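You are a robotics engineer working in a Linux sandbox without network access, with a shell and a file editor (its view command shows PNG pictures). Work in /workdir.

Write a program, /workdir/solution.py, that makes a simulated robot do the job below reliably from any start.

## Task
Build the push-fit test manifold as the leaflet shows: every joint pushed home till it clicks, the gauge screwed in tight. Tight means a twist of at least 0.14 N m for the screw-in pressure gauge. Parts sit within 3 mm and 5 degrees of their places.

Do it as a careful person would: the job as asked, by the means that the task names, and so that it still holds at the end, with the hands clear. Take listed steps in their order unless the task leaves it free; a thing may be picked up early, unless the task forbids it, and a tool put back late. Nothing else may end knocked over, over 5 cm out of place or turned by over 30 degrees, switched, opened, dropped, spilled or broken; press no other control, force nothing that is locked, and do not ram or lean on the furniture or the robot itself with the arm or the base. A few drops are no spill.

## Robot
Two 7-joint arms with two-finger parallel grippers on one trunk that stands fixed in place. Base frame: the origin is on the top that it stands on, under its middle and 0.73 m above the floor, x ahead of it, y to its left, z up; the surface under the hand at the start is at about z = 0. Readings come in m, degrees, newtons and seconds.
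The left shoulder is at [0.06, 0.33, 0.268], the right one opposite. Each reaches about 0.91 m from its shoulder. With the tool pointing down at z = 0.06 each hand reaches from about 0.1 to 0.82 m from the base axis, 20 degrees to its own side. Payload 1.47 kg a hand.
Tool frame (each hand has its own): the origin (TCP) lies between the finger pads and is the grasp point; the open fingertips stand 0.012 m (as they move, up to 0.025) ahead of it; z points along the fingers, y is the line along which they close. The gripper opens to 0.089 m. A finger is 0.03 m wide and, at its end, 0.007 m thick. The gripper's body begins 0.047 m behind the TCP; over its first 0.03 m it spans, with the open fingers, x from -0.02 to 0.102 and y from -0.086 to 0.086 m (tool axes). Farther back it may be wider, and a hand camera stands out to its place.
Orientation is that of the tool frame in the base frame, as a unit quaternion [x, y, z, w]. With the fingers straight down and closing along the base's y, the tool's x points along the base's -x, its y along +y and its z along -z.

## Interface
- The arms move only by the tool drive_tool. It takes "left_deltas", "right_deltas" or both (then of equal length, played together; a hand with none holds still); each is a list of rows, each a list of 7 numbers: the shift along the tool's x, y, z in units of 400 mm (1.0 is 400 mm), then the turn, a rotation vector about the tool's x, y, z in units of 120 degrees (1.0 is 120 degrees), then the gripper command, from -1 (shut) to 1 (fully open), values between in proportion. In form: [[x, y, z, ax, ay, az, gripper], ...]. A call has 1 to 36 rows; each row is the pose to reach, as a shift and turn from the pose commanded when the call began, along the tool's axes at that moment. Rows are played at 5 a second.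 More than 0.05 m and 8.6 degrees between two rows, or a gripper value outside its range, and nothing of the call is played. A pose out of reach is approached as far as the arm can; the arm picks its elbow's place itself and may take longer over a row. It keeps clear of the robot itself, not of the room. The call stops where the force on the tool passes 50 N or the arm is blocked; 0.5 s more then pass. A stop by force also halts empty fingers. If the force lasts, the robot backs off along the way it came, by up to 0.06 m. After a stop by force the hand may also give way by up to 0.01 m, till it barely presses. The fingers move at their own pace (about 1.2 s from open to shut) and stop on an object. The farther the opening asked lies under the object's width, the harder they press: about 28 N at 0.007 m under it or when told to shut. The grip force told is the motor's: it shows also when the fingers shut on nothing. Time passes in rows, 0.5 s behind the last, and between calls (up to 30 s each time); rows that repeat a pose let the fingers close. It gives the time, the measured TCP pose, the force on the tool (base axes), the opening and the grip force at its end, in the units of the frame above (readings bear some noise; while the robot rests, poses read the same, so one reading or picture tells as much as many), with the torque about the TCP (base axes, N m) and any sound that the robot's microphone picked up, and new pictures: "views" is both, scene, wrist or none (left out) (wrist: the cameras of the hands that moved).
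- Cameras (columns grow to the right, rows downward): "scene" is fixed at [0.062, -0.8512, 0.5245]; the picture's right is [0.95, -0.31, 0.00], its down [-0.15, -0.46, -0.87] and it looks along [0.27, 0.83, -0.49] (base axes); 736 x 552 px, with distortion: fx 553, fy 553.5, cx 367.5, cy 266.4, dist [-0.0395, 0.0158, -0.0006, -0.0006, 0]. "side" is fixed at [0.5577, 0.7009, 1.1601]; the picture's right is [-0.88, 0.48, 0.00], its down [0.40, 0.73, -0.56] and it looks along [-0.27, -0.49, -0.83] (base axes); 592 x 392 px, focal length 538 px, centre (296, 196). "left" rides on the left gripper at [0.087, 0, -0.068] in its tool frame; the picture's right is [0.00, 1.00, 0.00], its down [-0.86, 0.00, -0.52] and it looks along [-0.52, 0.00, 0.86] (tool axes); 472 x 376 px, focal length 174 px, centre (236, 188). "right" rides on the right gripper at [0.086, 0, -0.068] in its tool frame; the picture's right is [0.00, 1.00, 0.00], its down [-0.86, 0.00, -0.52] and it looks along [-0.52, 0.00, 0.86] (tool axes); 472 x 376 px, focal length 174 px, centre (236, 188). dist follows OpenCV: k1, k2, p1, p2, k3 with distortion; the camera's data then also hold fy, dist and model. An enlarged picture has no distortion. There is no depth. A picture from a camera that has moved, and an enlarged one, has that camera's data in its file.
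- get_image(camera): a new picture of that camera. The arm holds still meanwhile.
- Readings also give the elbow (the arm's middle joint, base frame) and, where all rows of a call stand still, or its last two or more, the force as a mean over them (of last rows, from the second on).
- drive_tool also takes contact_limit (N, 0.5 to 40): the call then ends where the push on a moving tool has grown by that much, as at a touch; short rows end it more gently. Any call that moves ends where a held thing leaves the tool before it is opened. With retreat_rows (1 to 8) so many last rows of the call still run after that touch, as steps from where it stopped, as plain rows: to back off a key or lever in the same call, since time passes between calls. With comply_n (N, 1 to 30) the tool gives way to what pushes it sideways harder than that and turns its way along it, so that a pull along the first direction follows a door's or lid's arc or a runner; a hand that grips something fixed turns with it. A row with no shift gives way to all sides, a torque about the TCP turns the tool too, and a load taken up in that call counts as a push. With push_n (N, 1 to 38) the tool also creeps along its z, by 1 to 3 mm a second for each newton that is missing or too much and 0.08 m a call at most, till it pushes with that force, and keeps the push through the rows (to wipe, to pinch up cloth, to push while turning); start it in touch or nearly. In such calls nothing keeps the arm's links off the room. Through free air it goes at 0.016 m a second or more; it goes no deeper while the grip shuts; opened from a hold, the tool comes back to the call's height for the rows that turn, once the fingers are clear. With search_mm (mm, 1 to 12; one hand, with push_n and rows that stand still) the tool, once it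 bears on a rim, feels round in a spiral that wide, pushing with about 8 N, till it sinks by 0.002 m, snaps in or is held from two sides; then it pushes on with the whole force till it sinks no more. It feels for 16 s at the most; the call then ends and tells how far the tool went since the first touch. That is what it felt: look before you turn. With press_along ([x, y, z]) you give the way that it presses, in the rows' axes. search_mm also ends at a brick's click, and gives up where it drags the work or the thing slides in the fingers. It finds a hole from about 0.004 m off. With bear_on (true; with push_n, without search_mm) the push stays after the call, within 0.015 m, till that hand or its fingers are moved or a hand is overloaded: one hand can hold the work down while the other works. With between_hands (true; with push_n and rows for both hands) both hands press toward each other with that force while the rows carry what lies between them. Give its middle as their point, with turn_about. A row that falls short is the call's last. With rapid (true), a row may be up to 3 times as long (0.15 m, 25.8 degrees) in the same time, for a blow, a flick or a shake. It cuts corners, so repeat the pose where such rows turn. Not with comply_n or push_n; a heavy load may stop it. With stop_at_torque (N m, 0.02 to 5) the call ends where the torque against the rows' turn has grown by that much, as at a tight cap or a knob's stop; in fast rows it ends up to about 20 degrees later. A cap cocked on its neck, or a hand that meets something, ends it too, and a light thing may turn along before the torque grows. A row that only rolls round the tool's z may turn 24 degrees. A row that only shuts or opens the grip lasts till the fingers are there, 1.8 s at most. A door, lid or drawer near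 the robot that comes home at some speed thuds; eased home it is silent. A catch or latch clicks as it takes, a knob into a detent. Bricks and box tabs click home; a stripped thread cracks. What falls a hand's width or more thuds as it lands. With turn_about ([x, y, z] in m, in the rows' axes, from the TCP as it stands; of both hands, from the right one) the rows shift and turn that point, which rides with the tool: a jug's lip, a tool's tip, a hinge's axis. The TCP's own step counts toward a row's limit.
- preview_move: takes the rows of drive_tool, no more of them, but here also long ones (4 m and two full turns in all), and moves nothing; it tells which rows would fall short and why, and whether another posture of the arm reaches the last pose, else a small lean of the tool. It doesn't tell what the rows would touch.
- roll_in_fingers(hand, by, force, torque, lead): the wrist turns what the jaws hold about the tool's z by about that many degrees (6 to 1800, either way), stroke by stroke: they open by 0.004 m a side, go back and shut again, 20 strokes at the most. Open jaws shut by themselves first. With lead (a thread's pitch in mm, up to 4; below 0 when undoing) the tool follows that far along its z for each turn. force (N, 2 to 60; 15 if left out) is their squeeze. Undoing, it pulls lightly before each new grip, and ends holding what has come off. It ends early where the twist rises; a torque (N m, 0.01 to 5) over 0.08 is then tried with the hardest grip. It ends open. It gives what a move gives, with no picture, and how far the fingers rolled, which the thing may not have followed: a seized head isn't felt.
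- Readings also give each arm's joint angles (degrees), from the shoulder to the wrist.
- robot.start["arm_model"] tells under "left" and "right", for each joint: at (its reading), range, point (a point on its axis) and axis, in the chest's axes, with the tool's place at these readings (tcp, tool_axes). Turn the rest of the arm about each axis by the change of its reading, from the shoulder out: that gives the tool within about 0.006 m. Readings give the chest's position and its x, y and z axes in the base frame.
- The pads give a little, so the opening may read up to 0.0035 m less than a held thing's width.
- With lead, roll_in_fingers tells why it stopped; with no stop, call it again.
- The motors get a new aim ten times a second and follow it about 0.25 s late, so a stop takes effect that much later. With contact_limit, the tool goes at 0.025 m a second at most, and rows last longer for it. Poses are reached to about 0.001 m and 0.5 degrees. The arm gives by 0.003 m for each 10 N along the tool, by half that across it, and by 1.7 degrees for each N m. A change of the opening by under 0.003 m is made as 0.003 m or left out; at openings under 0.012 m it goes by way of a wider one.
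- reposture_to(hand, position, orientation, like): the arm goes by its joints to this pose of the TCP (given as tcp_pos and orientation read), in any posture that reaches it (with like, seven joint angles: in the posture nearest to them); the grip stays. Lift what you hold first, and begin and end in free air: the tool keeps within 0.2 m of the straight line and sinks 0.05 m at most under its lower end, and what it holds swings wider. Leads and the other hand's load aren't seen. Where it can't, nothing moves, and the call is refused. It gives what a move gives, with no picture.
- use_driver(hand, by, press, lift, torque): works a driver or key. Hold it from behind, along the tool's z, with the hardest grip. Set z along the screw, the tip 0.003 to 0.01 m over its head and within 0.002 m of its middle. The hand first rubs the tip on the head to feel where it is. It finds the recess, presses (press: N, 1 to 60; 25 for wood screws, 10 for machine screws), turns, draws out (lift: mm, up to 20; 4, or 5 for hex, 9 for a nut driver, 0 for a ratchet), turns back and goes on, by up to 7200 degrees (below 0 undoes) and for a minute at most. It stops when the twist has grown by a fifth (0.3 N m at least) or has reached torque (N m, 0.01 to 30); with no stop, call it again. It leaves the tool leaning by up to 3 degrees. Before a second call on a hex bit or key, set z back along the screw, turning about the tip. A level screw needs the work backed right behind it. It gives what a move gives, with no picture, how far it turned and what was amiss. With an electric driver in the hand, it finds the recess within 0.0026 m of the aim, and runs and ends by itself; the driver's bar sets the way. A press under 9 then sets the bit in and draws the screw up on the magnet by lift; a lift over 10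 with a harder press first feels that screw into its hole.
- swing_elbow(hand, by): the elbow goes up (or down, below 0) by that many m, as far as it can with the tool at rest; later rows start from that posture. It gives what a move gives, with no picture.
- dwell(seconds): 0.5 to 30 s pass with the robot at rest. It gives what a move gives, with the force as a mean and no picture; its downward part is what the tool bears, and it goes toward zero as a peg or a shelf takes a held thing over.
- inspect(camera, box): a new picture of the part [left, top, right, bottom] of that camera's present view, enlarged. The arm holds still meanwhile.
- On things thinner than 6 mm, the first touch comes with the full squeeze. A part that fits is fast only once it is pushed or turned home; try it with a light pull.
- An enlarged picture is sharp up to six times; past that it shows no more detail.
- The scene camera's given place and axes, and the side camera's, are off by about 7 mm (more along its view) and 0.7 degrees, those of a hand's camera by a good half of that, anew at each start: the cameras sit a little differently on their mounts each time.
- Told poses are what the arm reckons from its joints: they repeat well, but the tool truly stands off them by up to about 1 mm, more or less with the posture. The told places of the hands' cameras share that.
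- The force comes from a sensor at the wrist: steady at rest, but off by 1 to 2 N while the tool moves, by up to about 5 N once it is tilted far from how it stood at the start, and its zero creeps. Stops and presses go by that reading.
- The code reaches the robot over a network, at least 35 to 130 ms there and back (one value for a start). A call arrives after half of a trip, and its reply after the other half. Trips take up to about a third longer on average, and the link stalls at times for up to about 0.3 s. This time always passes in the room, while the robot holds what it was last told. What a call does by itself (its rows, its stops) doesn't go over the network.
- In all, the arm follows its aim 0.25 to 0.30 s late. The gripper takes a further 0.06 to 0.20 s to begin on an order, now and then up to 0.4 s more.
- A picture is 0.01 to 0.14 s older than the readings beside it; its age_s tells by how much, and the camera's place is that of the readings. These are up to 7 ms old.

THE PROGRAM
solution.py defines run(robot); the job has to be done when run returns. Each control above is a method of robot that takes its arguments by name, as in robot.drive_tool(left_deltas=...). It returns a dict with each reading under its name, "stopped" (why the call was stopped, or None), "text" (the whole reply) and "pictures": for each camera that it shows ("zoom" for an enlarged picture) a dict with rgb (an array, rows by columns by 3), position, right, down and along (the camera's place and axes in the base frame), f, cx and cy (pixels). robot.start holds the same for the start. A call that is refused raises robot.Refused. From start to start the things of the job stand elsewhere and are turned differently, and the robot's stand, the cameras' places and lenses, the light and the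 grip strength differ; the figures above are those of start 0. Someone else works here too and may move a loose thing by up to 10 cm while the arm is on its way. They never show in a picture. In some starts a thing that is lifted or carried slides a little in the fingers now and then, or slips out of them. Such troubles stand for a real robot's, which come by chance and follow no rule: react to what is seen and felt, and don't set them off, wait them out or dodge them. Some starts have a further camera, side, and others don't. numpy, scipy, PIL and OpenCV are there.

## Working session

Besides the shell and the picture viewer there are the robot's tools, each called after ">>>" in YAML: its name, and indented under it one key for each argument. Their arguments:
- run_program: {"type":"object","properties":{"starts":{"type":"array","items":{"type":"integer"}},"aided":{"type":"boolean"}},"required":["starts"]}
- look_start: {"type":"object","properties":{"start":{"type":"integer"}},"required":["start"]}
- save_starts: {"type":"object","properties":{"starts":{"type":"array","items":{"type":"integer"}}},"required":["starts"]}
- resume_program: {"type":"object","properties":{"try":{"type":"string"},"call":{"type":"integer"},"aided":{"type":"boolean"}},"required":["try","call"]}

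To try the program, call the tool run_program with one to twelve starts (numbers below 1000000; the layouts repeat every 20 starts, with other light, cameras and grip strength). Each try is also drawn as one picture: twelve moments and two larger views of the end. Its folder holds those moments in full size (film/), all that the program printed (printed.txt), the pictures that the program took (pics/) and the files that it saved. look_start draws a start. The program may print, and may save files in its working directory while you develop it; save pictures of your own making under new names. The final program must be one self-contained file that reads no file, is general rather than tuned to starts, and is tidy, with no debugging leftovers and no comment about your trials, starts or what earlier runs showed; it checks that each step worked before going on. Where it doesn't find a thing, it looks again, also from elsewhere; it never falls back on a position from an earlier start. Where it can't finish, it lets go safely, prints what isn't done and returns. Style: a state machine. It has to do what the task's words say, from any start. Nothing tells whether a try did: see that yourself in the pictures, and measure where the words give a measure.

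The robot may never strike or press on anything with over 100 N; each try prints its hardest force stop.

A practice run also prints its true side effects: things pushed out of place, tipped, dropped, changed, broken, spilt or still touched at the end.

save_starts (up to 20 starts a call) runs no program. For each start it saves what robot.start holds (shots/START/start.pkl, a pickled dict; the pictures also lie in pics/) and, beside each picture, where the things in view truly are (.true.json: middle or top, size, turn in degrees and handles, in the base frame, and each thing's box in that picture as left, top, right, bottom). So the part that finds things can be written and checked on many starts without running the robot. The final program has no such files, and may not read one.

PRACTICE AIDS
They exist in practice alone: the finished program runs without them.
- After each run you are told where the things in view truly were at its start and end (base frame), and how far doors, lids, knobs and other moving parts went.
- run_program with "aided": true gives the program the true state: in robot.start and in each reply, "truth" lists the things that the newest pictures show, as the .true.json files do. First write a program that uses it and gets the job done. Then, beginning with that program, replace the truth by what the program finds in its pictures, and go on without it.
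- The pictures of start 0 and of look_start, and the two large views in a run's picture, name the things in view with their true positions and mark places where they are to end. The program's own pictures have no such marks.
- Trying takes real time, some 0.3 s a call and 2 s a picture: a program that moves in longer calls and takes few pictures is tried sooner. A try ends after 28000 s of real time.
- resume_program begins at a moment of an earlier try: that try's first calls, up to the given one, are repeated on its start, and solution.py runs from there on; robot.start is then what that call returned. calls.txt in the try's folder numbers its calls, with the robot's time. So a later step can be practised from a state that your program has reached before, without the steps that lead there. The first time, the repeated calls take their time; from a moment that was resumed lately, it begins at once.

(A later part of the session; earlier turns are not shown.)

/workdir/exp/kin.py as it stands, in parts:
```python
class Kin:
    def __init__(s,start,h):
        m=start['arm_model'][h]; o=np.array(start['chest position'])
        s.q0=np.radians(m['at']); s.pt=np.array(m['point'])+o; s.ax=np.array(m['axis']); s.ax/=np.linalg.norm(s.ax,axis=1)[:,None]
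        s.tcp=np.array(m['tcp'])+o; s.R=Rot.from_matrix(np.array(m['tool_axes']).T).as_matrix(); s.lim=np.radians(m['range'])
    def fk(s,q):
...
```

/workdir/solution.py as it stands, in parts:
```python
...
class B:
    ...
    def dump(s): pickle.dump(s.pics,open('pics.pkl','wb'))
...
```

View /workdir/view/a.png

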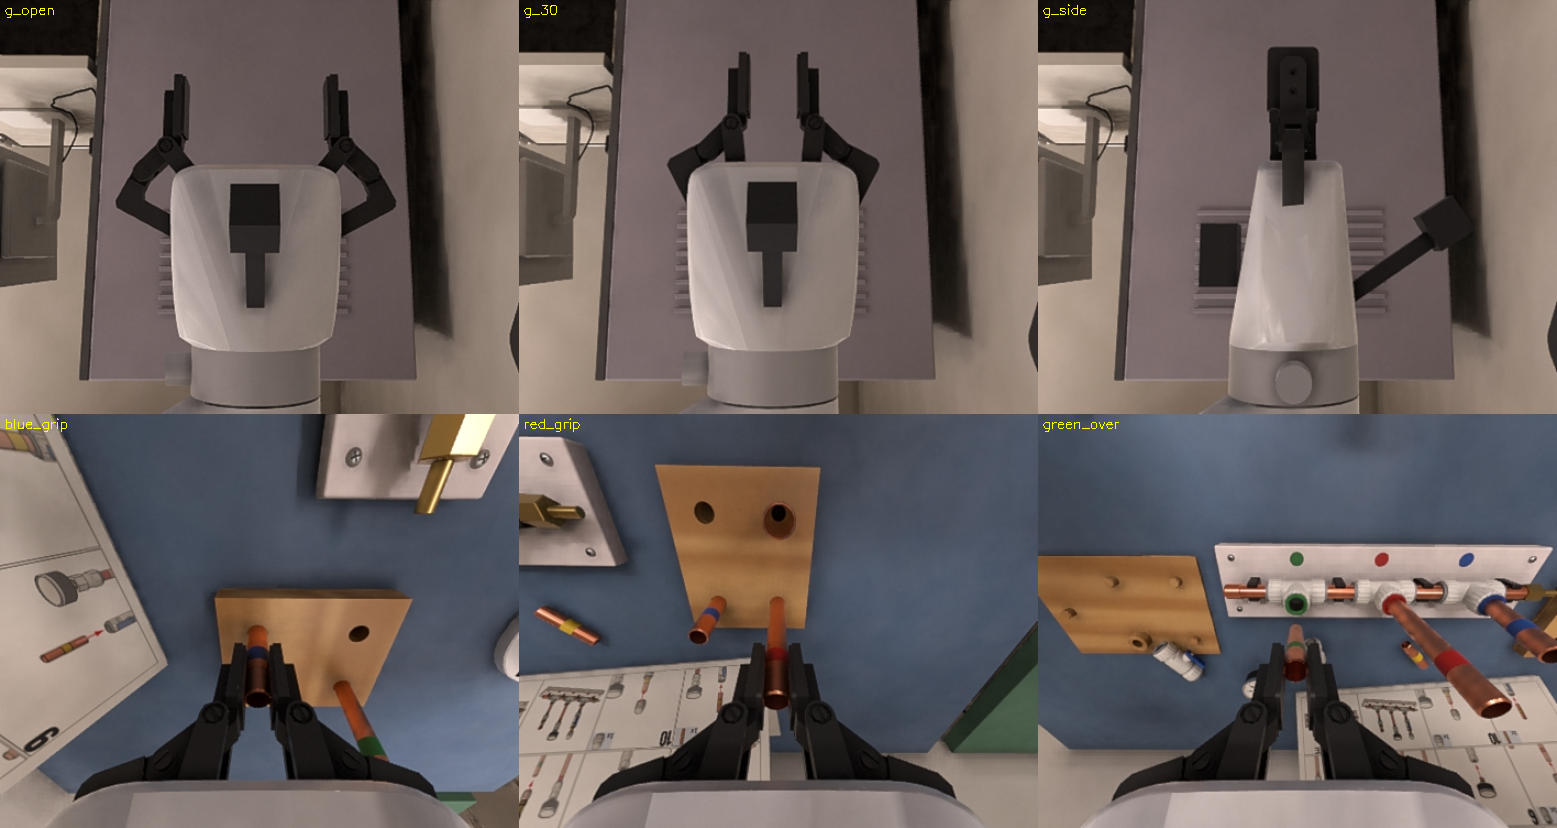

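```bash
mkdir -p /workdir/src /workdir/dev && cd /workdir && cat > src/10_geometry.py <<'EOF'
import itertools
from dataclasses import dataclass, field

import cv2
import numpy as np
from scipy.sparse.csgraph import dijkstra
from scipy.spatial.transform import Rotation

MM = 0.001
UP = np.array([0.0, 0.0, 1.0])


class Setback(Exception):
    """A step did not come out as it should; the job takes stock and tries again."""


# ---------------------------------------------------------------------------
# Poses are 4 x 4 matrices; lengths are in metres unless a name says otherwise.
# ---------------------------------------------------------------------------

def frame(origin=(0, 0, 0), axes=None):
    pose = np.eye(4)
    pose[:3, 3] = origin
    if axes is not None:
        pose[:3, :3] = axes
    return pose


def shift(x=0.0, y=0.0, z=0.0):
    return frame((x, y, z))


def turn(axis, degrees):
    return frame(axes=Rotation.from_euler(axis, degrees, degrees=True).as_matrix())


def nudge(vector):
    """The pose for a shift (first three) and a rotation vector in radians (last three)."""
    return frame(vector[:3], cv2.Rodrigues(np.array(vector[3:], float))[0])


def inverse(pose):
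    return frame(-pose[:3, 3] @ pose[:3, :3], pose[:3, :3].T)


def carry(pose, points):
    return np.asarray(points) @ pose[:3, :3].T + pose[:3, 3]


def unit(vector):
    return vector / np.maximum(np.linalg.norm(vector, axis=-1, keepdims=True), 1e-12)


def rotation_vector(pose):
    """In degrees."""
    return Rotation.from_matrix(pose[:3, :3]).as_rotvec(degrees=True)


def bearing(vector):
    return np.degrees(np.arctan2(vector[1], vector[0]))


def wrapped(degrees):
    return (degrees + 180.0) % 360.0 - 180.0


def lean(pose):
    """Degrees between the pose's z and straight up."""
    return np.degrees(np.arccos(np.clip(pose[2, 2], -1, 1)))


def tool_pose(position, yaw=0.0, pitch=0.0):
    """Fingers down. At yaw 0 the camera is on the robot's side; pitch leans the fingertips to it."""
    return shift(*position) @ turn('z', yaw) @ turn('y', 180 + pitch)
EOF
cat > src/20_shapes.py <<'EOF'


# ---------------------------------------------------------------------------
# What the kit looks like. A shape is a set of coloured convex pieces for the
# cameras and a few coarse solids for keeping clear. Sizes are given in mm.
# ---------------------------------------------------------------------------

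@dataclass
class Piece:
    corners: np.ndarray
    colour: str
    layer: int = 2      # lower layers are painted first, whatever their distance


@dataclass
class Solid:
    pose: np.ndarray
    half: np.ndarray
    round: bool         # a cylinder along z, else a box


def lathe(colour, *profile, sides=36, at=np.eye(4), layer=2):
    """A convex turned piece along z; the profile is a series of (height, radius)."""
    angles = np.arange(sides) * 2 * np.pi / sides
    rings = [np.c_[r * np.cos(angles), r * np.sin(angles), np.full(sides, z)] for z, r in profile]
    return Piece(carry(at, np.vstack(rings) * MM), colour, layer)


def block(colour, xs, ys, zs, at=np.eye(4), layer=2):
    return Piece(carry(at, np.array(list(itertools.product(xs, ys, zs))) * MM), colour, layer)


def cylinder(radius, bottom, top, at=np.eye(4)):
    return Solid(at @ shift(z=(bottom + top) / 2 * MM), np.array([radius, 1e3, (top - bottom) / 2]) * MM, True)


def box(xs, ys, zs, at=np.eye(4)):
    spans = np.array([xs, ys, zs]) * MM
    return Solid(at @ shift(*spans.mean(1)), np.abs(spans[:, 1] - spans[:, 0]) / 2, False)


def spot(x, y, z=0.0):
    return shift(x * MM, y * MM, z * MM)


@dataclass(eq=False)
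class Body:
    """A thing of the kit. A part's origin is the middle of the end that goes down, z its axis."""
    name: str
    pieces: list
    solids: list
    length: float = 0.0
    radius: float = 0.0
    pose: np.ndarray = None
    mounted: bool = False

    def point(self, height):
        return carry(self.pose, [0, 0, height])

    def middle(self):
        return self.point(self.length / 2)

    def placed_solids(self):
        return [Solid(self.pose @ solid.pose, solid.half, solid.round) for solid in self.solids]


def socket_pieces(at=np.eye(4), collet='grey'):
    """The collet and ribbed nut of a push-fit socket whose mouth is at z = 0, facing down."""
    return [lathe('black', (-0.05, 7.9), at=at),
            lathe(collet, (0, 11), (3, 11), at=at),
            lathe('white', (3, 12.3), (4.2, 13.3), (16, 13.3), (18, 11.6), at=at)]


def make_pipe(colour, length, tape):
    pieces = [lathe('copper', (0, 7.5), (tape[0], 7.5)),
              lathe(colour, (tape[0], 7.6), (tape[1], 7.6)),
              lathe('copper', (tape[1], 7.5), (length, 7.5))]
    return Body(colour + ' pipe', pieces, [cylinder(7.5, 0, length)], length * MM, 7.5 * MM)


def make_parts():
    lever_side = spot(0, 0, 37) @ turn('y', 90)
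    parts = [
        make_pipe('red', 130, (94, 106)),
        make_pipe('blue', 75, (39, 51)),
        make_pipe('green', 100, (64, 76)),
        make_pipe('yellow', 60, (24, 36)),
        Body('gauge fitting',
             socket_pieces() + [lathe('white', (18, 11.5), (27, 11.5)),
                                lathe('white', (27, 12.9), (41, 12.9)),
                                lathe('black', (41.05, 6.5))],
             [cylinder(13.5, 0, 41)], 41 * MM, 13.4 * MM),
        Body('gauge',
             [lathe('brass', (0, 6.5), (12, 6.5)), lathe('brass', (12, 8), (20, 8)),
              lathe('black', (20, 24.5), (38, 24.5)), lathe('chrome', (38, 25), (43, 25)),
              lathe('white', (43.05, 22))],
             [cylinder(8, 0, 20), cylinder(25, 20, 43)], 43 * MM, 25 * MM),
        Body('relief valve',
             socket_pieces() + [lathe('white', (18, 11.5), (26.5, 11.5)),
                                lathe('brass', (27, 11.9), (35.5, 11.9)),
                                lathe('brass', (35.5, 9), (59, 9)),
                                lathe('red', (59, 10.3), (66, 10.3), (68, 8.5))],
             [cylinder(13.4, 0, 36), cylinder(10.5, 36, 68)], 68 * MM, 13.4 * MM),
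        Body('shut-off valve',
             socket_pieces() + socket_pieces(spot(0, 0, 74) @ turn('x', 180))
             + [lathe('white', (18, 11.5), (21, 11.5)), lathe('white', (53, 11.5), (56, 11.5)),
                lathe('white', (21, 11.6), (23, 12.9), (51, 12.9), (53, 11.6)),
                lathe('white', (12, 6.5), (18.8, 6.5), at=lever_side),
                block('blue', (18.8, 23.5), (-5, 5), (29.5, 66.5))],
             [cylinder(13.4, 0, 74), box((12, 25), (-6.5, 6.5), (29.5, 66.5))], 74 * MM, 13.4 * MM),
        Body('stop end',
             socket_pieces() + [lathe('white', (18, 11.5), (26, 11.5), (28.5, 10.6), (31, 9.2))],
             [cylinder(13.4, 0, 31)], 31 * MM, 13.4 * MM)]
    return {part.name: part for part in parts}


TEES = {'green': -95, 'red': 0, 'blue': 95}     # mm along the manifold's y; its dots lie toward -x
TEE_TOP = 72
BOARD_TOP = 5
PEGS = ((-45, 80), (-45, 0), (45, 80), (0, -80))
CUP = (45, 0)


def make_fixtures():
    header = spot(0, 0, 36) @ turn('x', -90)
    pieces = [block('white', (-44, 44), (-184, 184), (0, 20), layer=0),
              lathe('copper', (-178, 7.5), (165, 7.5), at=header, layer=1),
              lathe('brass', (165, 10), (184, 10), at=header), lathe('brass', (184, 4), (208, 4), at=header)]
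    solids = [box((-44, 44), (-184, 184), (0, 20)), cylinder(14, -180, 185, header), cylinder(5, 185, 210, header)]
    for colour, y in TEES.items():
        pieces += [lathe(colour, (20, 7), at=spot(-31, y), layer=1),
                   lathe('white', (y - 33, 13), (y + 33, 13), at=header, layer=1.5)]
        pieces += socket_pieces(spot(0, y, TEE_TOP) @ turn('x', 180), colour)
        solids.append(cylinder(13.5, 20, TEE_TOP, spot(0, y)))
    manifold = Body('manifold', pieces, solids)

    board = Body('board',
                 [block('wood', (-75, 75), (-110, 110), (0, BOARD_TOP), layer=0),
                  lathe('wood', (5, 13.5), (14, 13.5), at=spot(*CUP)), lathe('black', (14.05, 7), at=spot(*CUP))],
                 [box((-75, 75), (-110, 110), (-20, BOARD_TOP)), cylinder(13.5, 0, 15, spot(*CUP))]
                 + [cylinder(6.5, 0, 16, spot(*peg)) for peg in PEGS])

    rack_box = (-70, 70), (-60, 60), (0, 22)
    rack = Body('rack', [block('wood', *rack_box, layer=0)], [box(*rack_box)])

    sheet = turn('y', 35)
    leaflet = Body('leaflet', [block('white', (0, 2), (-210, 210), (0, 323), at=sheet)],
                   [box((0, 120), (-210, 210), (0, 325), sheet), box((110, 200), (-210, 210), (0, 160))])
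    return {body.name: body for body in (manifold, board, rack, leaflet)}
EOF
cat > src/30_arm.py <<'EOF'


# ---------------------------------------------------------------------------
# The arms: kinematics (batched over postures, in radians) and keeping clear
# ---------------------------------------------------------------------------

FULL_OPENING = 0.0888
CAMERA_IN_TOOL = frame((0.0865, 0, -0.067), np.transpose([(0, 1, 0), (-0.856, 0, -0.517), (-0.517, 0, 0.856)]))
MAST = [cylinder(52, 0, 70), box((-125, 72), (-35, 35), (0, 110)), box((-250, 20), (-25, 25), (0, 1200))]


def fingertip(opening):
    """How far the fingertips stand ahead of the TCP: the fingers swing on 55 mm links."""
    return np.sqrt(0.055 ** 2 - (opening / 2 - 0.0089) ** 2) - 0.030


def gripper_spheres(opening):
    """Rows of (x, y, z, radius) in the tool frame; all but the pads bear a safety margin."""
    half, tip = opening / 2 / MM, fingertip(opening) / MM
    joint = np.array([half + 11, tip - 43])
    knuckle = np.array([60 + 0.45 * half, -42 - 0.5 * half])
    finger = [(x, half + 3.5, tip - back, 3.5) for x in (-11.5, -4, 4, 11.5) for back in (3.5, 11, 22, 33)]
    finger += [(x, half + 6.5, tip - back, 6.5) for x in (-3, 3) for back in (16.5, 27, 38)]
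    finger += [(0, *(joint + share * (knuckle - joint)), 11) for share in (0, 0.33, 0.66, 0.9)]
    finger += [(0, 30, -65, 26), (0, 26, -100, 33), (0, 15, -140, 44)]
    rest = [(0, 0, -65, 26), (0, 0, -180, 52), (-43, 0, -103, 29), (93.5, 0, -82, 27), (70, 0, -103, 13),
            (52, 0, -117, 13)]
    return np.vstack([finger, np.multiply(finger, (1, -1, 1, 1)), rest]) * MM


def load_spheres(part, in_tool):
    """Spheres that cover a held part."""
    radius = 0.025 if len(part.solids) > 1 else part.radius
    heights = np.linspace(0.5 * part.radius, part.length - 0.5 * part.radius, 2 + int(part.length / 0.015))
    return np.c_[carry(in_tool, np.outer(heights, UP)), np.full(len(heights), radius)]


def place_spheres(poses, spheres):
    return spheres[:, :3] @ np.swapaxes(poses[..., :3, :3], -1, -2) + poses[..., None, :3, 3]


def gap(solids, centres, radii, reach=0.05):
    """Least distance from each set of spheres (last axis) to the solids, up to reach."""
    flat = centres.reshape(-1, 3)
    sizes = np.broadcast_to(radii, centres.shape[:-1]).ravel()
    least = np.full(len(flat), reach)
    for solid in solids:
        half = solid.half[[0, 0, 2]] if solid.round else solid.half
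        top = solid.pose[2, 3] + np.abs(solid.pose[2, :3]) @ half
        near = np.flatnonzero(flat[:, 2] - sizes < top + reach)
        local = np.abs((flat[near] - solid.pose[:3, 3]) @ solid.pose[:3, :3])
        if solid.round:
            local[:, 0] = np.hypot(local[:, 0], local[:, 1])
        beyond = local - solid.half
        distance = np.linalg.norm(np.maximum(beyond, 0), axis=1) + np.minimum(beyond.max(1), 0)
        least[near] = np.minimum(least[near], distance - sizes[near])
    return least.reshape(centres.shape[:-1]).min(-1)


class Arm:
    def __init__(self, start, side):
        model = start['arm_model'][side]
        chest = frame(start['chest position'], np.transpose(start['chest axes']))
        self.model_posture = np.radians(model['at'])
        self.low, self.high = np.radians(model['range']).T
        self.points = carry(chest, model['point'])
        self.axes = unit(np.array(model['axis']) @ chest[:3, :3].T)
        self.cross = np.cross(np.eye(3), self.axes[:, None])
        self.tool = chest @ frame(model['tcp'], Rotation.from_matrix(np.transpose(model['tool_axes'])).as_matrix())
        self.shoulder, upper, elbow, wrist = self.points[[1, 2, 3, 5]]
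        forearm = wrist + self.axes[4] * ((elbow - wrist) @ self.axes[4])
        self.link_spheres = (
            [(2, self.shoulder + share * (upper - self.shoulder), 0.07) for share in (0.35, 0.55, 0.75)]
            + [(2, elbow, 0.095)]
            + [(3, forearm + share * (wrist - forearm), 0.062) for share in (0.15, 0.35, 0.55, 0.72, 0.87)]
            + [(4, wrist, 0.082)]
            + [(6, carry(self.tool, [0, 0, -back]), 0.056) for back in (0.22, 0.265)])
        foot = shift(*self.shoulder[:2])
        self.column = [cylinder(64, 0, 12, foot), cylinder(52, 0, 200, foot), cylinder(95, 190, 330, foot),
                       box((-100, 0), (-35, 35), (0, 70), foot)]

    def links(self, postures):
        """How each link stands displaced from the model's posture: (..., 7, 4, 4)."""
        angles = (postures - self.model_posture)[..., None, None]
        rotations = np.eye(3) + np.sin(angles) * self.cross + (1 - np.cos(angles)) * (self.cross @ self.cross)
        links = np.zeros(postures.shape + (4, 4))
        links[..., :3, :3] = rotations
        links[..., :3, 3] = self.points - (rotations @ self.points[..., None])[..., 0]
        links[..., 3, 3] = 1
        for joint in range(1, 7):
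            links[..., joint, :, :] = links[..., joint - 1, :, :] @ links[..., joint, :, :]
        return links

    def tcp(self, postures):
        return self.links(postures)[..., 6, :, :] @ self.tool

    def spheres(self, postures):
        links = self.links(postures)
        centres = [links[..., link, :3, :3] @ centre + links[..., link, :3, 3] for link, centre, _ in self.link_spheres]
        return np.stack(centres, -2), np.array([radius for _, _, radius in self.link_spheres])

    def solve(self, goals, postures, rounds=8, free=np.ones(7)):
        """Least joint motion toward the goals, as the robot itself follows rows. Also: which arrived."""
        for _ in range(rounds):
            links = self.links(postures)
            tcp = links[:, 6] @ self.tool
            axes = (links[..., :3, :3] @ self.axes[..., None])[..., 0]
            points = (links[..., :3, :3] @ self.points[..., None])[..., 0] + links[..., :3, 3]
            jacobian = np.concatenate([np.cross(axes, tcp[:, None, :3, 3] - points), 0.3 * axes], -1) * free[:, None]
            twist = Rotation.from_matrix(goals[..., :3, :3] @ np.swapaxes(tcp[:, :3, :3], 1, 2)).as_rotvec()
            error = np.c_[goals[..., :3, 3] - tcp[:, :3, 3], 0.3 * twist]
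            normal = np.swapaxes(jacobian, 1, 2) @ jacobian + 1e-4 * np.eye(6)
            step = (jacobian @ np.linalg.solve(normal, error[..., None]))[..., 0]
            postures = postures + step / np.maximum(1, np.abs(step).max(1, keepdims=True) / 0.6)
        return postures, np.linalg.norm(error, axis=1) < 0.001

    def postures_for(self, goals):
        """Different postures that reach each goal, with the goal's index for each."""
        variants = np.radians([(0, -10, swivel, 120, roll, bend, 0) for swivel in (0, -50, 50)
                               for roll, bend in ((0, 70), (110, 70), (-110, 70), (0, -50))])
        index = np.repeat(np.arange(len(goals)), len(variants))
        seeds = np.tile(variants, (len(goals), 1))
        wrists = (goals @ [0, 0, -0.25, 1])[index, :3] - self.shoulder
        seeds[:, 0] = np.arctan2(wrists[:, 1], wrists[:, 0]) * np.sign(self.axes[0, 2]) - seeds[:, 2]
        apart = np.swapaxes(self.tcp(seeds), 1, 2)[:, :3, :3] @ goals[index, :3, :3]
        handedness = np.sign(self.axes[6] @ self.tool[:3, 2])
        seeds[:, 6] = handedness * np.arctan2(apart[:, 1, 0] - apart[:, 0, 1], apart[:, 0, 0] + apart[:, 1, 1])
        postures, arrived = self.solve(goals[index], seeds, 18, np.array([1, 1, 0, 1, 1, 1, 1.0]))
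        postures = np.radians(wrapped(np.degrees(postures)))
        keep = np.flatnonzero(arrived & self.comfortable(postures))
        _, first = np.unique(np.c_[index[keep], np.round(postures[keep] / 0.1)], axis=0, return_index=True)
        return postures[keep[first]], index[keep[first]]

    def comfortable(self, postures):
        """Away from the joints' stops, from a stretched elbow and from a straight or folded wrist."""
        degrees = np.degrees(postures)
        inside = ((postures > self.low + 0.12) & (postures < self.high - 0.12)).all(-1)
        return (inside & (np.abs(degrees[..., 0]) < 140) & (degrees[..., 3] > 25) & (degrees[..., 3] < 165)
                & (np.abs(degrees[..., 5]) > 18) & (degrees[..., 5] < 145))

    def strain(self, postures):
        """How awkward a posture is: 0 for an easy one, about 1 for a poor one."""
        degrees = np.degrees(postures)
        to_stop = np.degrees(np.minimum(postures - self.low, self.high - postures)).min(-1)
        return (np.abs(degrees[..., 2]) / 300 + 0.3 * (degrees[..., 5] < 0) + np.maximum(0, 25 - to_stop) / 40
                + np.maximum(0, 40 - np.abs(degrees[..., 5])) / 40 + np.maximum(0, degrees[..., 5] - 115) / 50
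                + np.maximum(0, degrees[..., 3] - 145) / 40 + np.maximum(0, 50 - degrees[..., 3]) / 40)

    def clearance(self, postures, solids, hand_spheres):
        """Least gap of the arm and its hand to the solids and to the arm's own column and upper arm."""
        centres, radii = self.spheres(postures)
        hand, sizes = place_spheres(self.tcp(postures), hand_spheres), hand_spheres[:, 3]
        bulky = sizes > 0.02
        own = np.linalg.norm(hand[..., bulky, None, :] - centres[..., None, :7, :], axis=-1)
        return np.minimum.reduce([gap(solids, centres, radii), gap(solids + self.column, hand, sizes),
                                  gap(self.column, centres[..., 6:, :], radii[6:]),
                                  (own - sizes[bulky, None] - radii[:7]).min((-1, -2)) + 0.02])

    def glides(self, start, end, solids, hand_spheres, margin):
        """Whether the straight way in the joints is clear, and tame enough for reposture_to."""
        way = np.linspace(start, end, 3 + int(np.abs(end - start).max() / 0.045))
        places = self.tcp(way)[:, :3, 3]
        chord = places[-1] - places[0]
        share = np.clip((places - places[0]) @ chord / max(chord @ chord, 1e-9), 0, 1)
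        if np.linalg.norm(places - places[0] - np.outer(share, chord), axis=1).max() > 0.17:
            return False
        if places[:, 2].min() < places[[0, -1], 2].min() - 0.04:
            return False
        clearance = self.clearance(way, solids, hand_spheres)
        from_start = np.linalg.norm(places - places[0], axis=1)
        from_end = np.linalg.norm(places - places[-1], axis=1)
        needed = np.minimum(margin, np.minimum(clearance[0] + 0.15 * from_start, clearance[-1] + 0.15 * from_end))
        return bool((clearance >= needed - 0.001).all())

    def route(self, start, end, solids, hand_spheres, random, direct=True, margin=0.025):
        """Postures to pass on a clear way from start to end (the last is end), or None."""
        if direct and self.glides(start, end, solids, hand_spheres, margin):
            return [end]
        for spread in (0.25, 0.6):
            ends = np.array([start, end] * 3)
            raised = self.tcp(ends)
            raised[:, 2, 3] += np.repeat([0.06, 0.13, 0.22], 2)
            between = start + random.random((70, 7)) ** 0.5 * (end - start) * random.random((70, 1)) * 1.3
            nodes = np.vstack([self.solve(raised, ends)[0], between + random.normal(0, spread, between.shape)])
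            nodes = nodes[self.comfortable(nodes) & (self.clearance(nodes, solids, hand_spheres) > margin)]
            nodes = np.vstack([start, end, nodes])
            cost = np.abs(nodes[:, None] - nodes).max(-1) + 0.3 * np.linalg.norm(nodes[:, None] - nodes, axis=-1) + 1
            cost[0, 1] = cost[1, 0] = np.inf
            passed = set()
            for _ in range(150):
                lengths, before = dijkstra(cost, indices=0, return_predecessors=True)
                if np.isinf(lengths[1]):
                    break
                path = [1]
                while path[0] != 0:
                    path.insert(0, before[path[0]])
                for leg in zip(path, path[1:]):
                    if leg not in passed and not self.glides(*nodes[list(leg)], solids, hand_spheres, margin):
                        cost[leg] = cost[leg[::-1]] = np.inf
                        break
                    passed.add(leg)
                else:
                    return list(nodes[path[1:]])
        return None
EOF
cat > dev/lib.py <<'EOF'
import glob,sys,types
def source(extra=()):
    return ''.join(open(f).read() for f in sorted(glob.glob('/workdir/src/*.py'))+list(extra))
def load():
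    m=types.ModuleType('sol'); sys.modules['sol']=m
    for f in sorted(glob.glob('/workdir/src/*.py')): exec(compile(open(f).read(),f,'exec'),m.__dict__)
    return m
EOF
cat > dev/t_arm.py <<'EOF'
import sys,pickle,time; sys.path.insert(0,'/workdir/dev')
import lib; globals().update(lib.load().__dict__)
np.set_printoptions(precision=3,suppress=True,linewidth=200)
s=pickle.load(open('shots/0/start.pkl','rb'))
for side in ('left','right'):
    a=Arm(s,side); q=np.radians(s[side+'_joint angles'])
    print(a.tcp(q)[:3,3],s[side+'_tcp_pos'])
    for M in ([.265,.05],[.215,-.1],[.315,.1]):
      for pitch in (0,-30,-45,-60,-90,45,90):
        t=time.time()
        goals=np.array([tool_pose([*M,.19],y,pitch) for y in range(0,360,15)])
        Q,idx=a.postures_for(goals); t1=time.time()-t
        c=a.clearance(Q,MAST+[box((-900,900),(-900,900),(-100,0))],gripper_spheres(.03)); st=a.strain(Q)
        row=''
        for i in range(len(goals)):
            k=(idx==i)&(c>0.005); row+=' %d'%min(9,int(st[k].min()*10)) if k.any() else ' .'
        print(side,M,'%4d'%pitch,row,len(Q),'%.2f %.2f'%(t1,time.time()-t))
EOF
python dev/t_arm.py; python - <<'EOF'
import json,glob
for n in range(20):
    t={}
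    for f in glob.glob(f'/workdir/shots/{n}/pics/*.true.json'):
        for o in json.load(open(f))['things']: t[o['name']]=o
    print(n,t['leaflet']['size'],t['leaflet']['foot_top_z'],t['red-taped copper pipe']['foot_top_z'],t['red-taped copper pipe']['centre'],t['screw-in pressure gauge']['foot_top_z'],len(t))
EOF
```

```text
[0.411 0.213 0.269] [0.4114, 0.2129, 0.2691]
left [0.265, 0.05]    0  0 0 0 0 0 0 0 0 0 0 0 0 0 0 0 0 0 0 0 1 1 1 1 0 68 0.06 0.06
left [0.265, 0.05]  -30  3 1 0 0 0 0 0 0 0 0 0 0 0 0 0 0 1 3 3 4 5 5 4 3 97 0.05 0.06
left [0.265, 0.05]  -45  4 1 0 0 0 0 0 0 0 0 0 0 0 0 0 0 1 3 4 9 . . . 8 79 0.05 0.06
left [0.265, 0.05]  -60  . . . 0 0 0 0 0 0 0 0 0 0 0 0 0 1 5 9 . . . . . 75 0.06 0.06
left [0.265, 0.05]  -90  . . . 5 0 2 4 5 5 5 5 3 1 0 0 0 0 4 . . . . . . 49 0.05 0.06
left [0.265, 0.05]   45  0 0 0 0 1 3 4 9 . . . 8 4 1 0 0 0 0 1 3 4 4 2 1 70 0.06 0.06
left [0.265, 0.05]   90  1 1 1 1 2 4 9 . . . . . . . . . 2 4 6 9 . 7 5 3 45 0.06 0.06
left [0.215, -0.1]    0  0 0 0 0 0 0 0 0 0 0 0 0 0 0 0 0 0 0 2 4 4 1 0 0 112 0.06 0.06
left [0.215, -0.1]  -30  0 0 0 0 0 0 0 0 0 0 0 0 0 0 0 0 0 1 4 7 6 3 1 0 89 0.06 0.06
left [0.215, -0.1]  -45  . . 1 1 0 0 0 0 0 0 0 0 0 0 0 0 0 2 5 9 . 4 . . 87 0.05 0.06
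left [0.215, -0.1]  -60  . . 1 2 4 6 3 7 6 3 1 0 0 0 0 0 0 1 4 7 6 . . . 84 0.06 0.06
left [0.215, -0.1]  -90  . . 6 . . . . . . . 8 2 1 0 0 0 0 2 5 . 8 . . . 49 0.06 0.06
left [0.215, -0.1]   45  0 0 0 0 0 2 5 9 . 4 . . . . 1 2 0 1 3 6 2 1 0 0 81 0.06 0.06
left [0.215, -0.1]   90  1 0 0 0 1 5 8 . . . . . . . 7 . . . . . . . 8 2 47 0.05 0.06
left [0.315, 0.1]    0  0 0 0 0 0 0 0 0 0 0 0 0 0 0 0 0 0 0 0 0 1 2 1 0 68 0.06 0.06
left [0.315, 0.1]  -30  3 2 1 0 0 0 0 0 0 0 0 0 0 0 0 0 0 2 3 3 4 5 5 3 94 0.06 0.06
left [0.315, 0.1]  -45  8 3 1 0 0 0 0 0 0 0 0 0 0 0 0 0 0 2 3 5 9 . . 7 81 0.06 0.06
left [0.315, 0.1]  -60  . 3 0 0 0 0 0 0 0 0 0 0 0 0 0 0 0 2 6 . . . . . 76 0.06 0.06
left [0.315, 0.1]  -90  . . . 0 0 1 2 4 5 5 5 4 2 1 0 0 0 1 5 . . . . . 52 0.06 0.06
left [0.315, 0.1]   45  1 0 0 0 0 2 3 5 9 . . 7 8 3 1 0 0 0 1 2 3 5 4 2 73 0.06 0.06
left [0.315, 0.1]   90  2 1 1 1 1 3 5 9 . . . . . . . 1 1 2 4 7 6 . 6 4 47 0.06 0.06
[ 0.386 -0.064  0.291] [0.3866, -0.0647, 0.291]
right [0.265, 0.05]    0  0 0 0 3 5 4 0 0 0 0 0 0 0 0 0 0 0 0 0 0 0 0 0 0 111 0.06 0.06
right [0.265, 0.05]  -30  0 0 2 4 7 5 2 1 0 0 0 0 0 0 0 0 0 0 0 0 0 0 0 0 92 0.06 0.06
right [0.265, 0.05]  -45  0 0 3 6 9 7 3 1 0 0 0 0 0 0 0 0 0 0 0 0 0 0 0 0 94 0.06 0.06
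right [0.265, 0.05]  -60  . . . 6 9 7 4 1 0 0 0 0 0 0 1 2 3 2 1 0 0 0 1 . 89 0.06 0.06
right [0.265, 0.05]  -90  . . . . . 9 6 1 0 0 0 0 1 3 8 . . . . . . 7 5 . 50 0.06 0.06
right [0.265, 0.05]   45  0 0 1 1 4 . 2 0 0 0 0 0 0 0 3 6 9 7 3 1 0 0 0 0 87 0.06 0.06
right [0.265, 0.05]   90  1 3 8 . . . . . . 9 7 . . . . . . 9 8 4 1 0 0 0 51 0.06 0.06
right [0.215, -0.1]    0  2 2 3 3 3 3 2 2 2 2 2 2 2 2 2 2 2 2 2 2 2 2 2 2 67 0.06 0.06
right [0.215, -0.1]  -30  . . 5 . . 5 4 3 3 3 1 0 0 0 0 0 0 0 0 0 0 0 2 4 77 0.06 0.06
right [0.215, -0.1]  -45  . . . . . . 9 5 3 2 0 0 0 0 0 0 0 0 0 0 0 . . . 67 0.06 0.06
right [0.215, -0.1]  -60  . . . . . . . 9 4 1 0 0 0 0 0 0 0 0 0 0 . . . . 64 0.06 0.06
right [0.215, -0.1]  -90  6 . . . . . . 8 3 0 0 0 1 1 3 3 3 3 2 1 5 . . . 55 0.06 0.06
right [0.215, -0.1]   45  0 2 4 . . 6 3 1 0 . . . . . . . . . 9 5 3 2 0 0 58 0.05 0.06
right [0.215, -0.1]   90  1 1 3 5 6 8 6 5 . . . . 7 . . . . . . 6 4 2 1 1 46 0.06 0.06
right [0.315, 0.1]    0  0 0 0 3 6 3 0 0 0 0 0 0 0 0 0 0 0 0 0 0 0 0 0 0 111 0.06 0.06
right [0.315, 0.1]  -30  0 0 3 6 . 6 3 0 0 0 0 0 0 0 0 0 0 0 0 0 0 0 0 0 76 0.06 0.06
right [0.315, 0.1]  -45  0 0 4 7 . 6 3 0 0 0 0 0 0 0 0 2 3 1 0 0 0 0 0 0 89 0.06 0.06
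right [0.315, 0.1]  -60  0 0 1 4 . 4 1 0 0 0 0 0 0 2 . . . . . 1 0 0 0 0 78 0.06 0.06
right [0.315, 0.1]  -90  . . 1 3 . 2 1 0 0 0 0 1 2 . . . . . . . . . 5 3 52 0.05 0.06
right [0.315, 0.1]   45  0 0 1 4 9 4 1 0 0 0 0 0 0 0 4 7 . 6 3 0 0 0 0 0 84 0.05 0.06
right [0.315, 0.1]   90  2 . . . . . . . . . 5 3 . . 4 9 . 7 4 1 0 0 0 1 52 0.06 0.06
0 [0.42, 0.193, 0.265] [0.0, 0.265] [0.005, 0.135] [0.345, 0.385, 0.07] [0.0, 0.043] 10
1 [0.42, 0.193, 0.265] [0.0, 0.265] [0.005, 0.135] [0.395, 0.335, 0.07] [0.0, 0.043] 10
2 [0.42, 0.193, 0.265] [0.0, 0.265] [0.005, 0.135] [0.345, 0.335, 0.07] [0.005, 0.048] 10
3 [0.42, 0.193, 0.265] [0.0, 0.265] [0.005, 0.135] [0.295, 0.335, 0.07] [0.0, 0.043] 10
4 [0.42, 0.193, 0.265] [0.0, 0.265] [0.005, 0.135] [0.295, 0.335, 0.07] [0.0, 0.043] 10
5 [0.42, 0.193, 0.265] [0.0, 0.265] [0.005, 0.135] [0.395, 0.335, 0.07] [0.0, 0.043] 10
6 [0.42, 0.193, 0.265] [0.0, 0.265] [0.005, 0.135] [0.295, 0.335, 0.07] [0.0, 0.043] 10
7 [0.42, 0.193, 0.265] [0.0, 0.265] [0.005, 0.135] [0.345, 0.285, 0.07] [0.0, 0.043] 10
8 [0.42, 0.193, 0.265] [0.0, 0.265] [0.005, 0.135] [0.345, 0.385, 0.07] [0.005, 0.048] 10
9 [0.42, 0.193, 0.265] [0.0, 0.265] [0.005, 0.135] [0.395, 0.335, 0.07] [0.0, 0.043] 10
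10 [0.42, 0.193, 0.265] [0.0, 0.265] [0.005, 0.135] [0.395, 0.435, 0.07] [0.0, 0.043] 10
11 [0.42, 0.193, 0.265] [0.0, 0.265] [0.005, 0.135] [0.295, 0.335, 0.07] [0.0, 0.043] 10
12 [0.42, 0.193, 0.265] [0.0, 0.265] [0.005, 0.135] [0.295, 0.435, 0.07] [0.0, 0.043] 10
13 [0.42, 0.193, 0.265] [0.0, 0.265] [0.005, 0.135] [0.395, 0.385, 0.07] [0.0, 0.043] 10
14 [0.42, 0.193, 0.265] [0.0, 0.265] [0.005, 0.135] [0.345, 0.335, 0.07] [0.005, 0.048] 10
15 [0.42, 0.193, 0.265] [0.0, 0.265] [0.005, 0.135] [0.395, 0.435, 0.07] [0.0, 0.043] 10
16 [0.42, 0.193, 0.265] [0.0, 0.265] [0.005, 0.135] [0.295, 0.335, 0.07] [0.0, 0.043] 10
17 [0.42, 0.193, 0.265] [0.0, 0.265] [0.005, 0.135] [0.395, 0.435, 0.07] [0.0, 0.043] 10
18 [0.42, 0.193, 0.265] [0.0, 0.265] [0.005, 0.135] [0.295, 0.235, 0.07] [0.0, 0.043] 10
19 [0.42, 0.193, 0.265] [0.0, 0.265] [0.005, 0.135] [0.395, 0.385, 0.07] [0.0, 0.043] 10
```

View /workdir/view/scenes1.png

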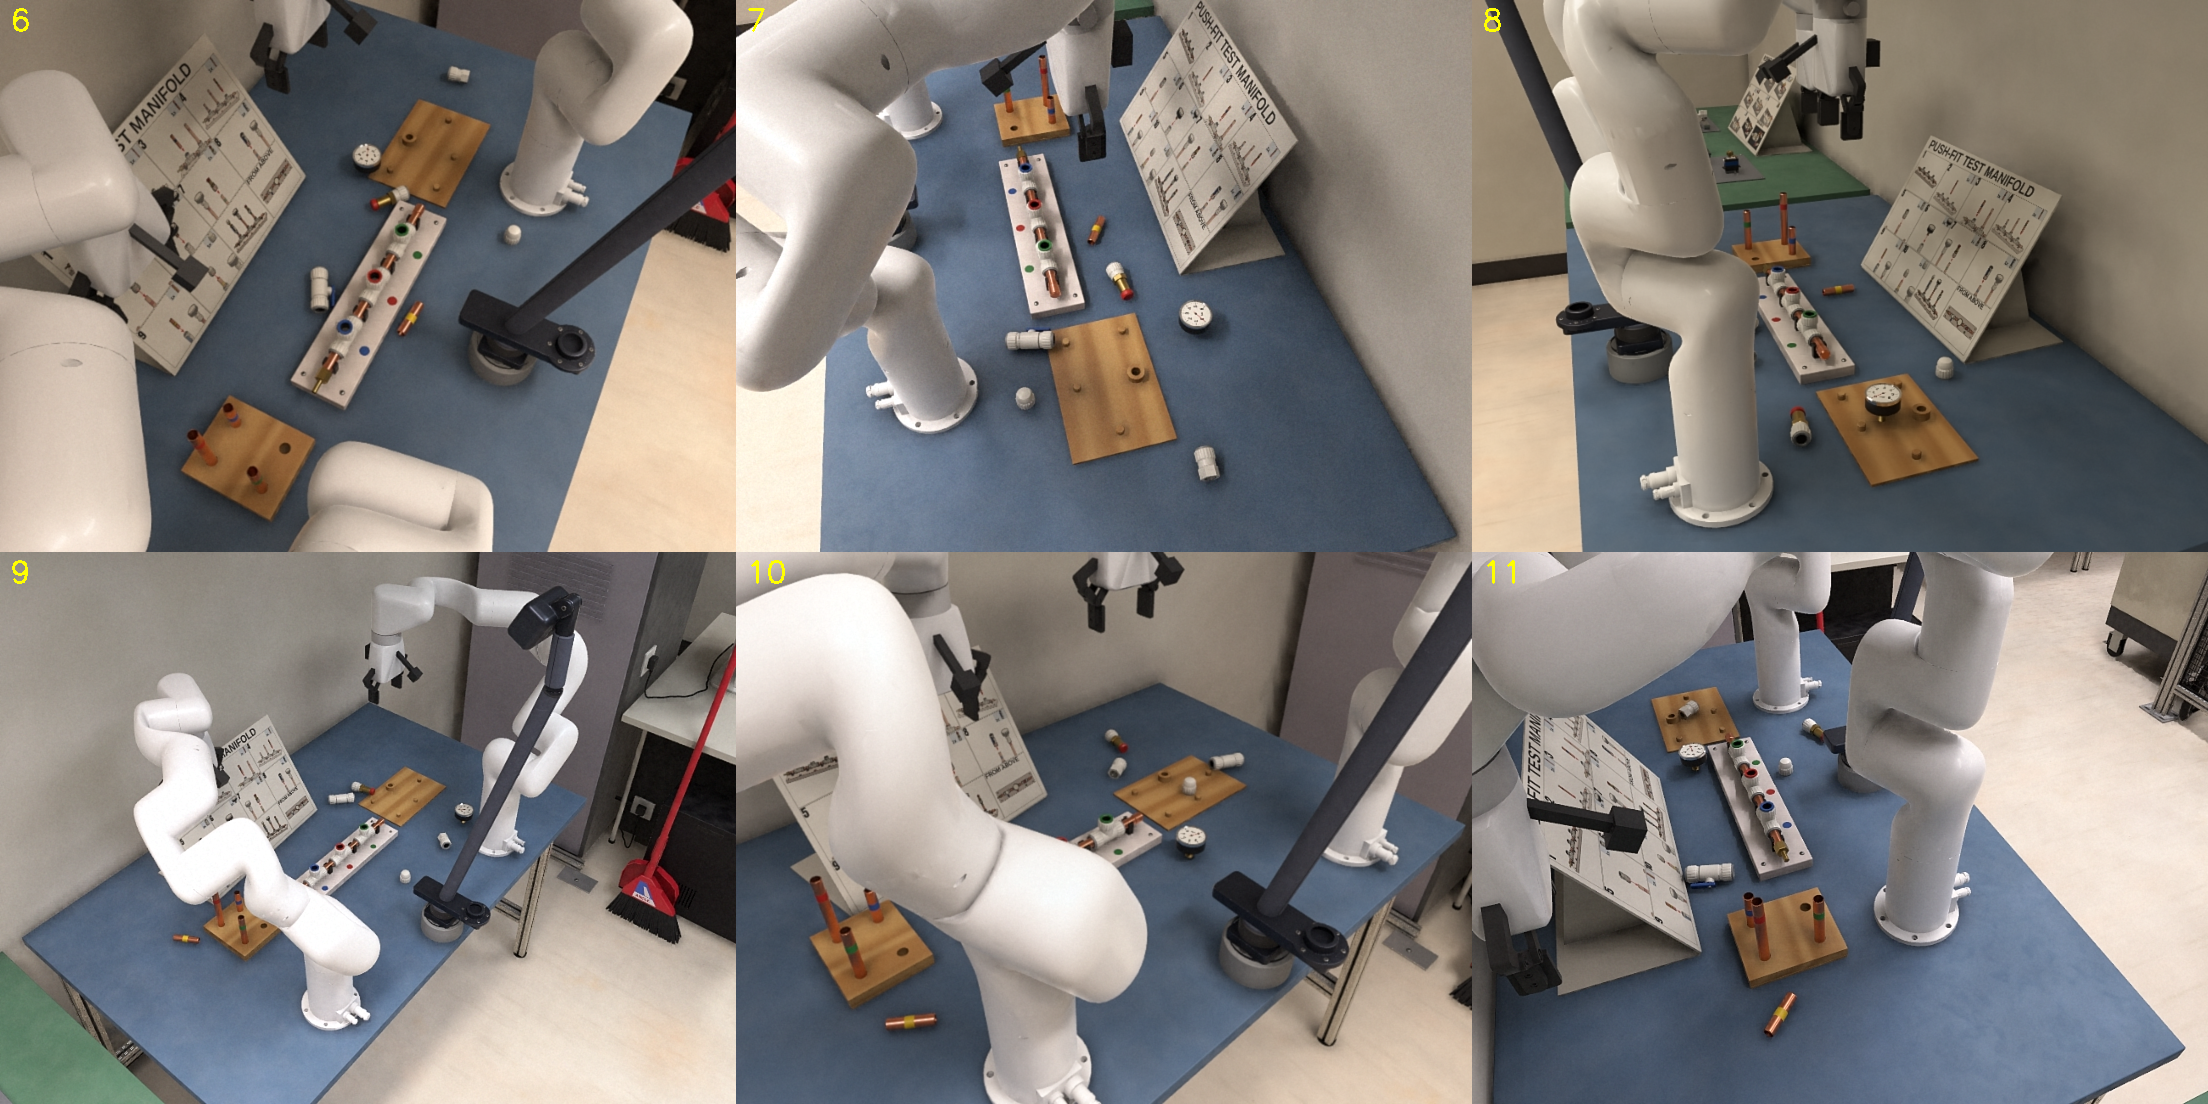

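```bash
cd /workdir && cat > dev/build.py <<'EOF'
import sys; sys.path.insert(0,'/workdir/dev')
import lib
open('/workdir/solution.py','w').write(lib.source(sys.argv[1:]))
EOF
cat > dev/x_survey.py <<'EOF'

import pickle
def run(robot):
    rnd=np.random.default_rng(0); r=robot.start
    arms={s:Arm(r,s) for s in ('left','right')}; pics=[]
    base=MAST+[box((-900,900),(-900,900),(-100,140)),box((380,900),(-450,450),(0,265))]
    for side,sg in (('right',-1),('left',1)):
        a=arms[side]; oside='left' if side=='right' else 'right'; o=arms[oside]
        qo=np.radians(r[oside+'_joint angles']); c,rad=o.spheres(qo); hs=gripper_spheres(.0888); big=hs[hs[:,3]>.01]
        c=np.vstack([c,place_spheres(o.tcp(qo),big)]); rad=np.r_[rad,big[:,3]]
        solids=base+o.column+[Solid(shift(*p),np.array([k*.9,1,k*.9]),True) for p,k in zip(c,rad)]
        goal=tool_pose([.33,sg*.29,.43],sg*10,12)
        Q,_=a.postures_for(goal[None]); q0=np.radians(r[side+'_joint angles'])
        Q=Q[a.clearance(Q,solids,hs)>.02]
        q=Q[np.argmin(a.strain(Q)+.1*np.abs(Q-q0).max(1))]
        way=a.route(q0,q,solids,hs,rnd)
        for w in way:
            T=a.tcp(w); t=r['clock']
            r=robot.reposture_to(hand=side,position=T[:3,3].tolist(),orientation=Rotation.from_matrix(T[:3,:3]).as_quat().tolist(),like=np.degrees(w).tolist())
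            print(side,np.round(np.degrees(w)),np.round(r[side+'_joint angles']),round(r['clock']-t,1),np.round((r[side+'_tcp_pos']-T[:3,3])*1000,1),r['stopped'])
    for side in arms:
        c=dict(robot.get_image(camera=side)['pictures'][side]); c['tiles']=[]; c['cam']=side
        for x in (80,236):
            for y in (10,134):
                b=[x,y,x+156,y+124]; z=dict(robot.inspect(camera=side,box=b)['pictures']['zoom']); z['box']=b; c['tiles'].append(z)
        c['reading']={k:v for k,v in r.items() if k not in('pictures',)}
        pics.append(c)
    pickle.dump(pics,open('survey.pkl','wb'))
EOF
python dev/build.py dev/x_survey.py
```

```text
(no output)
```

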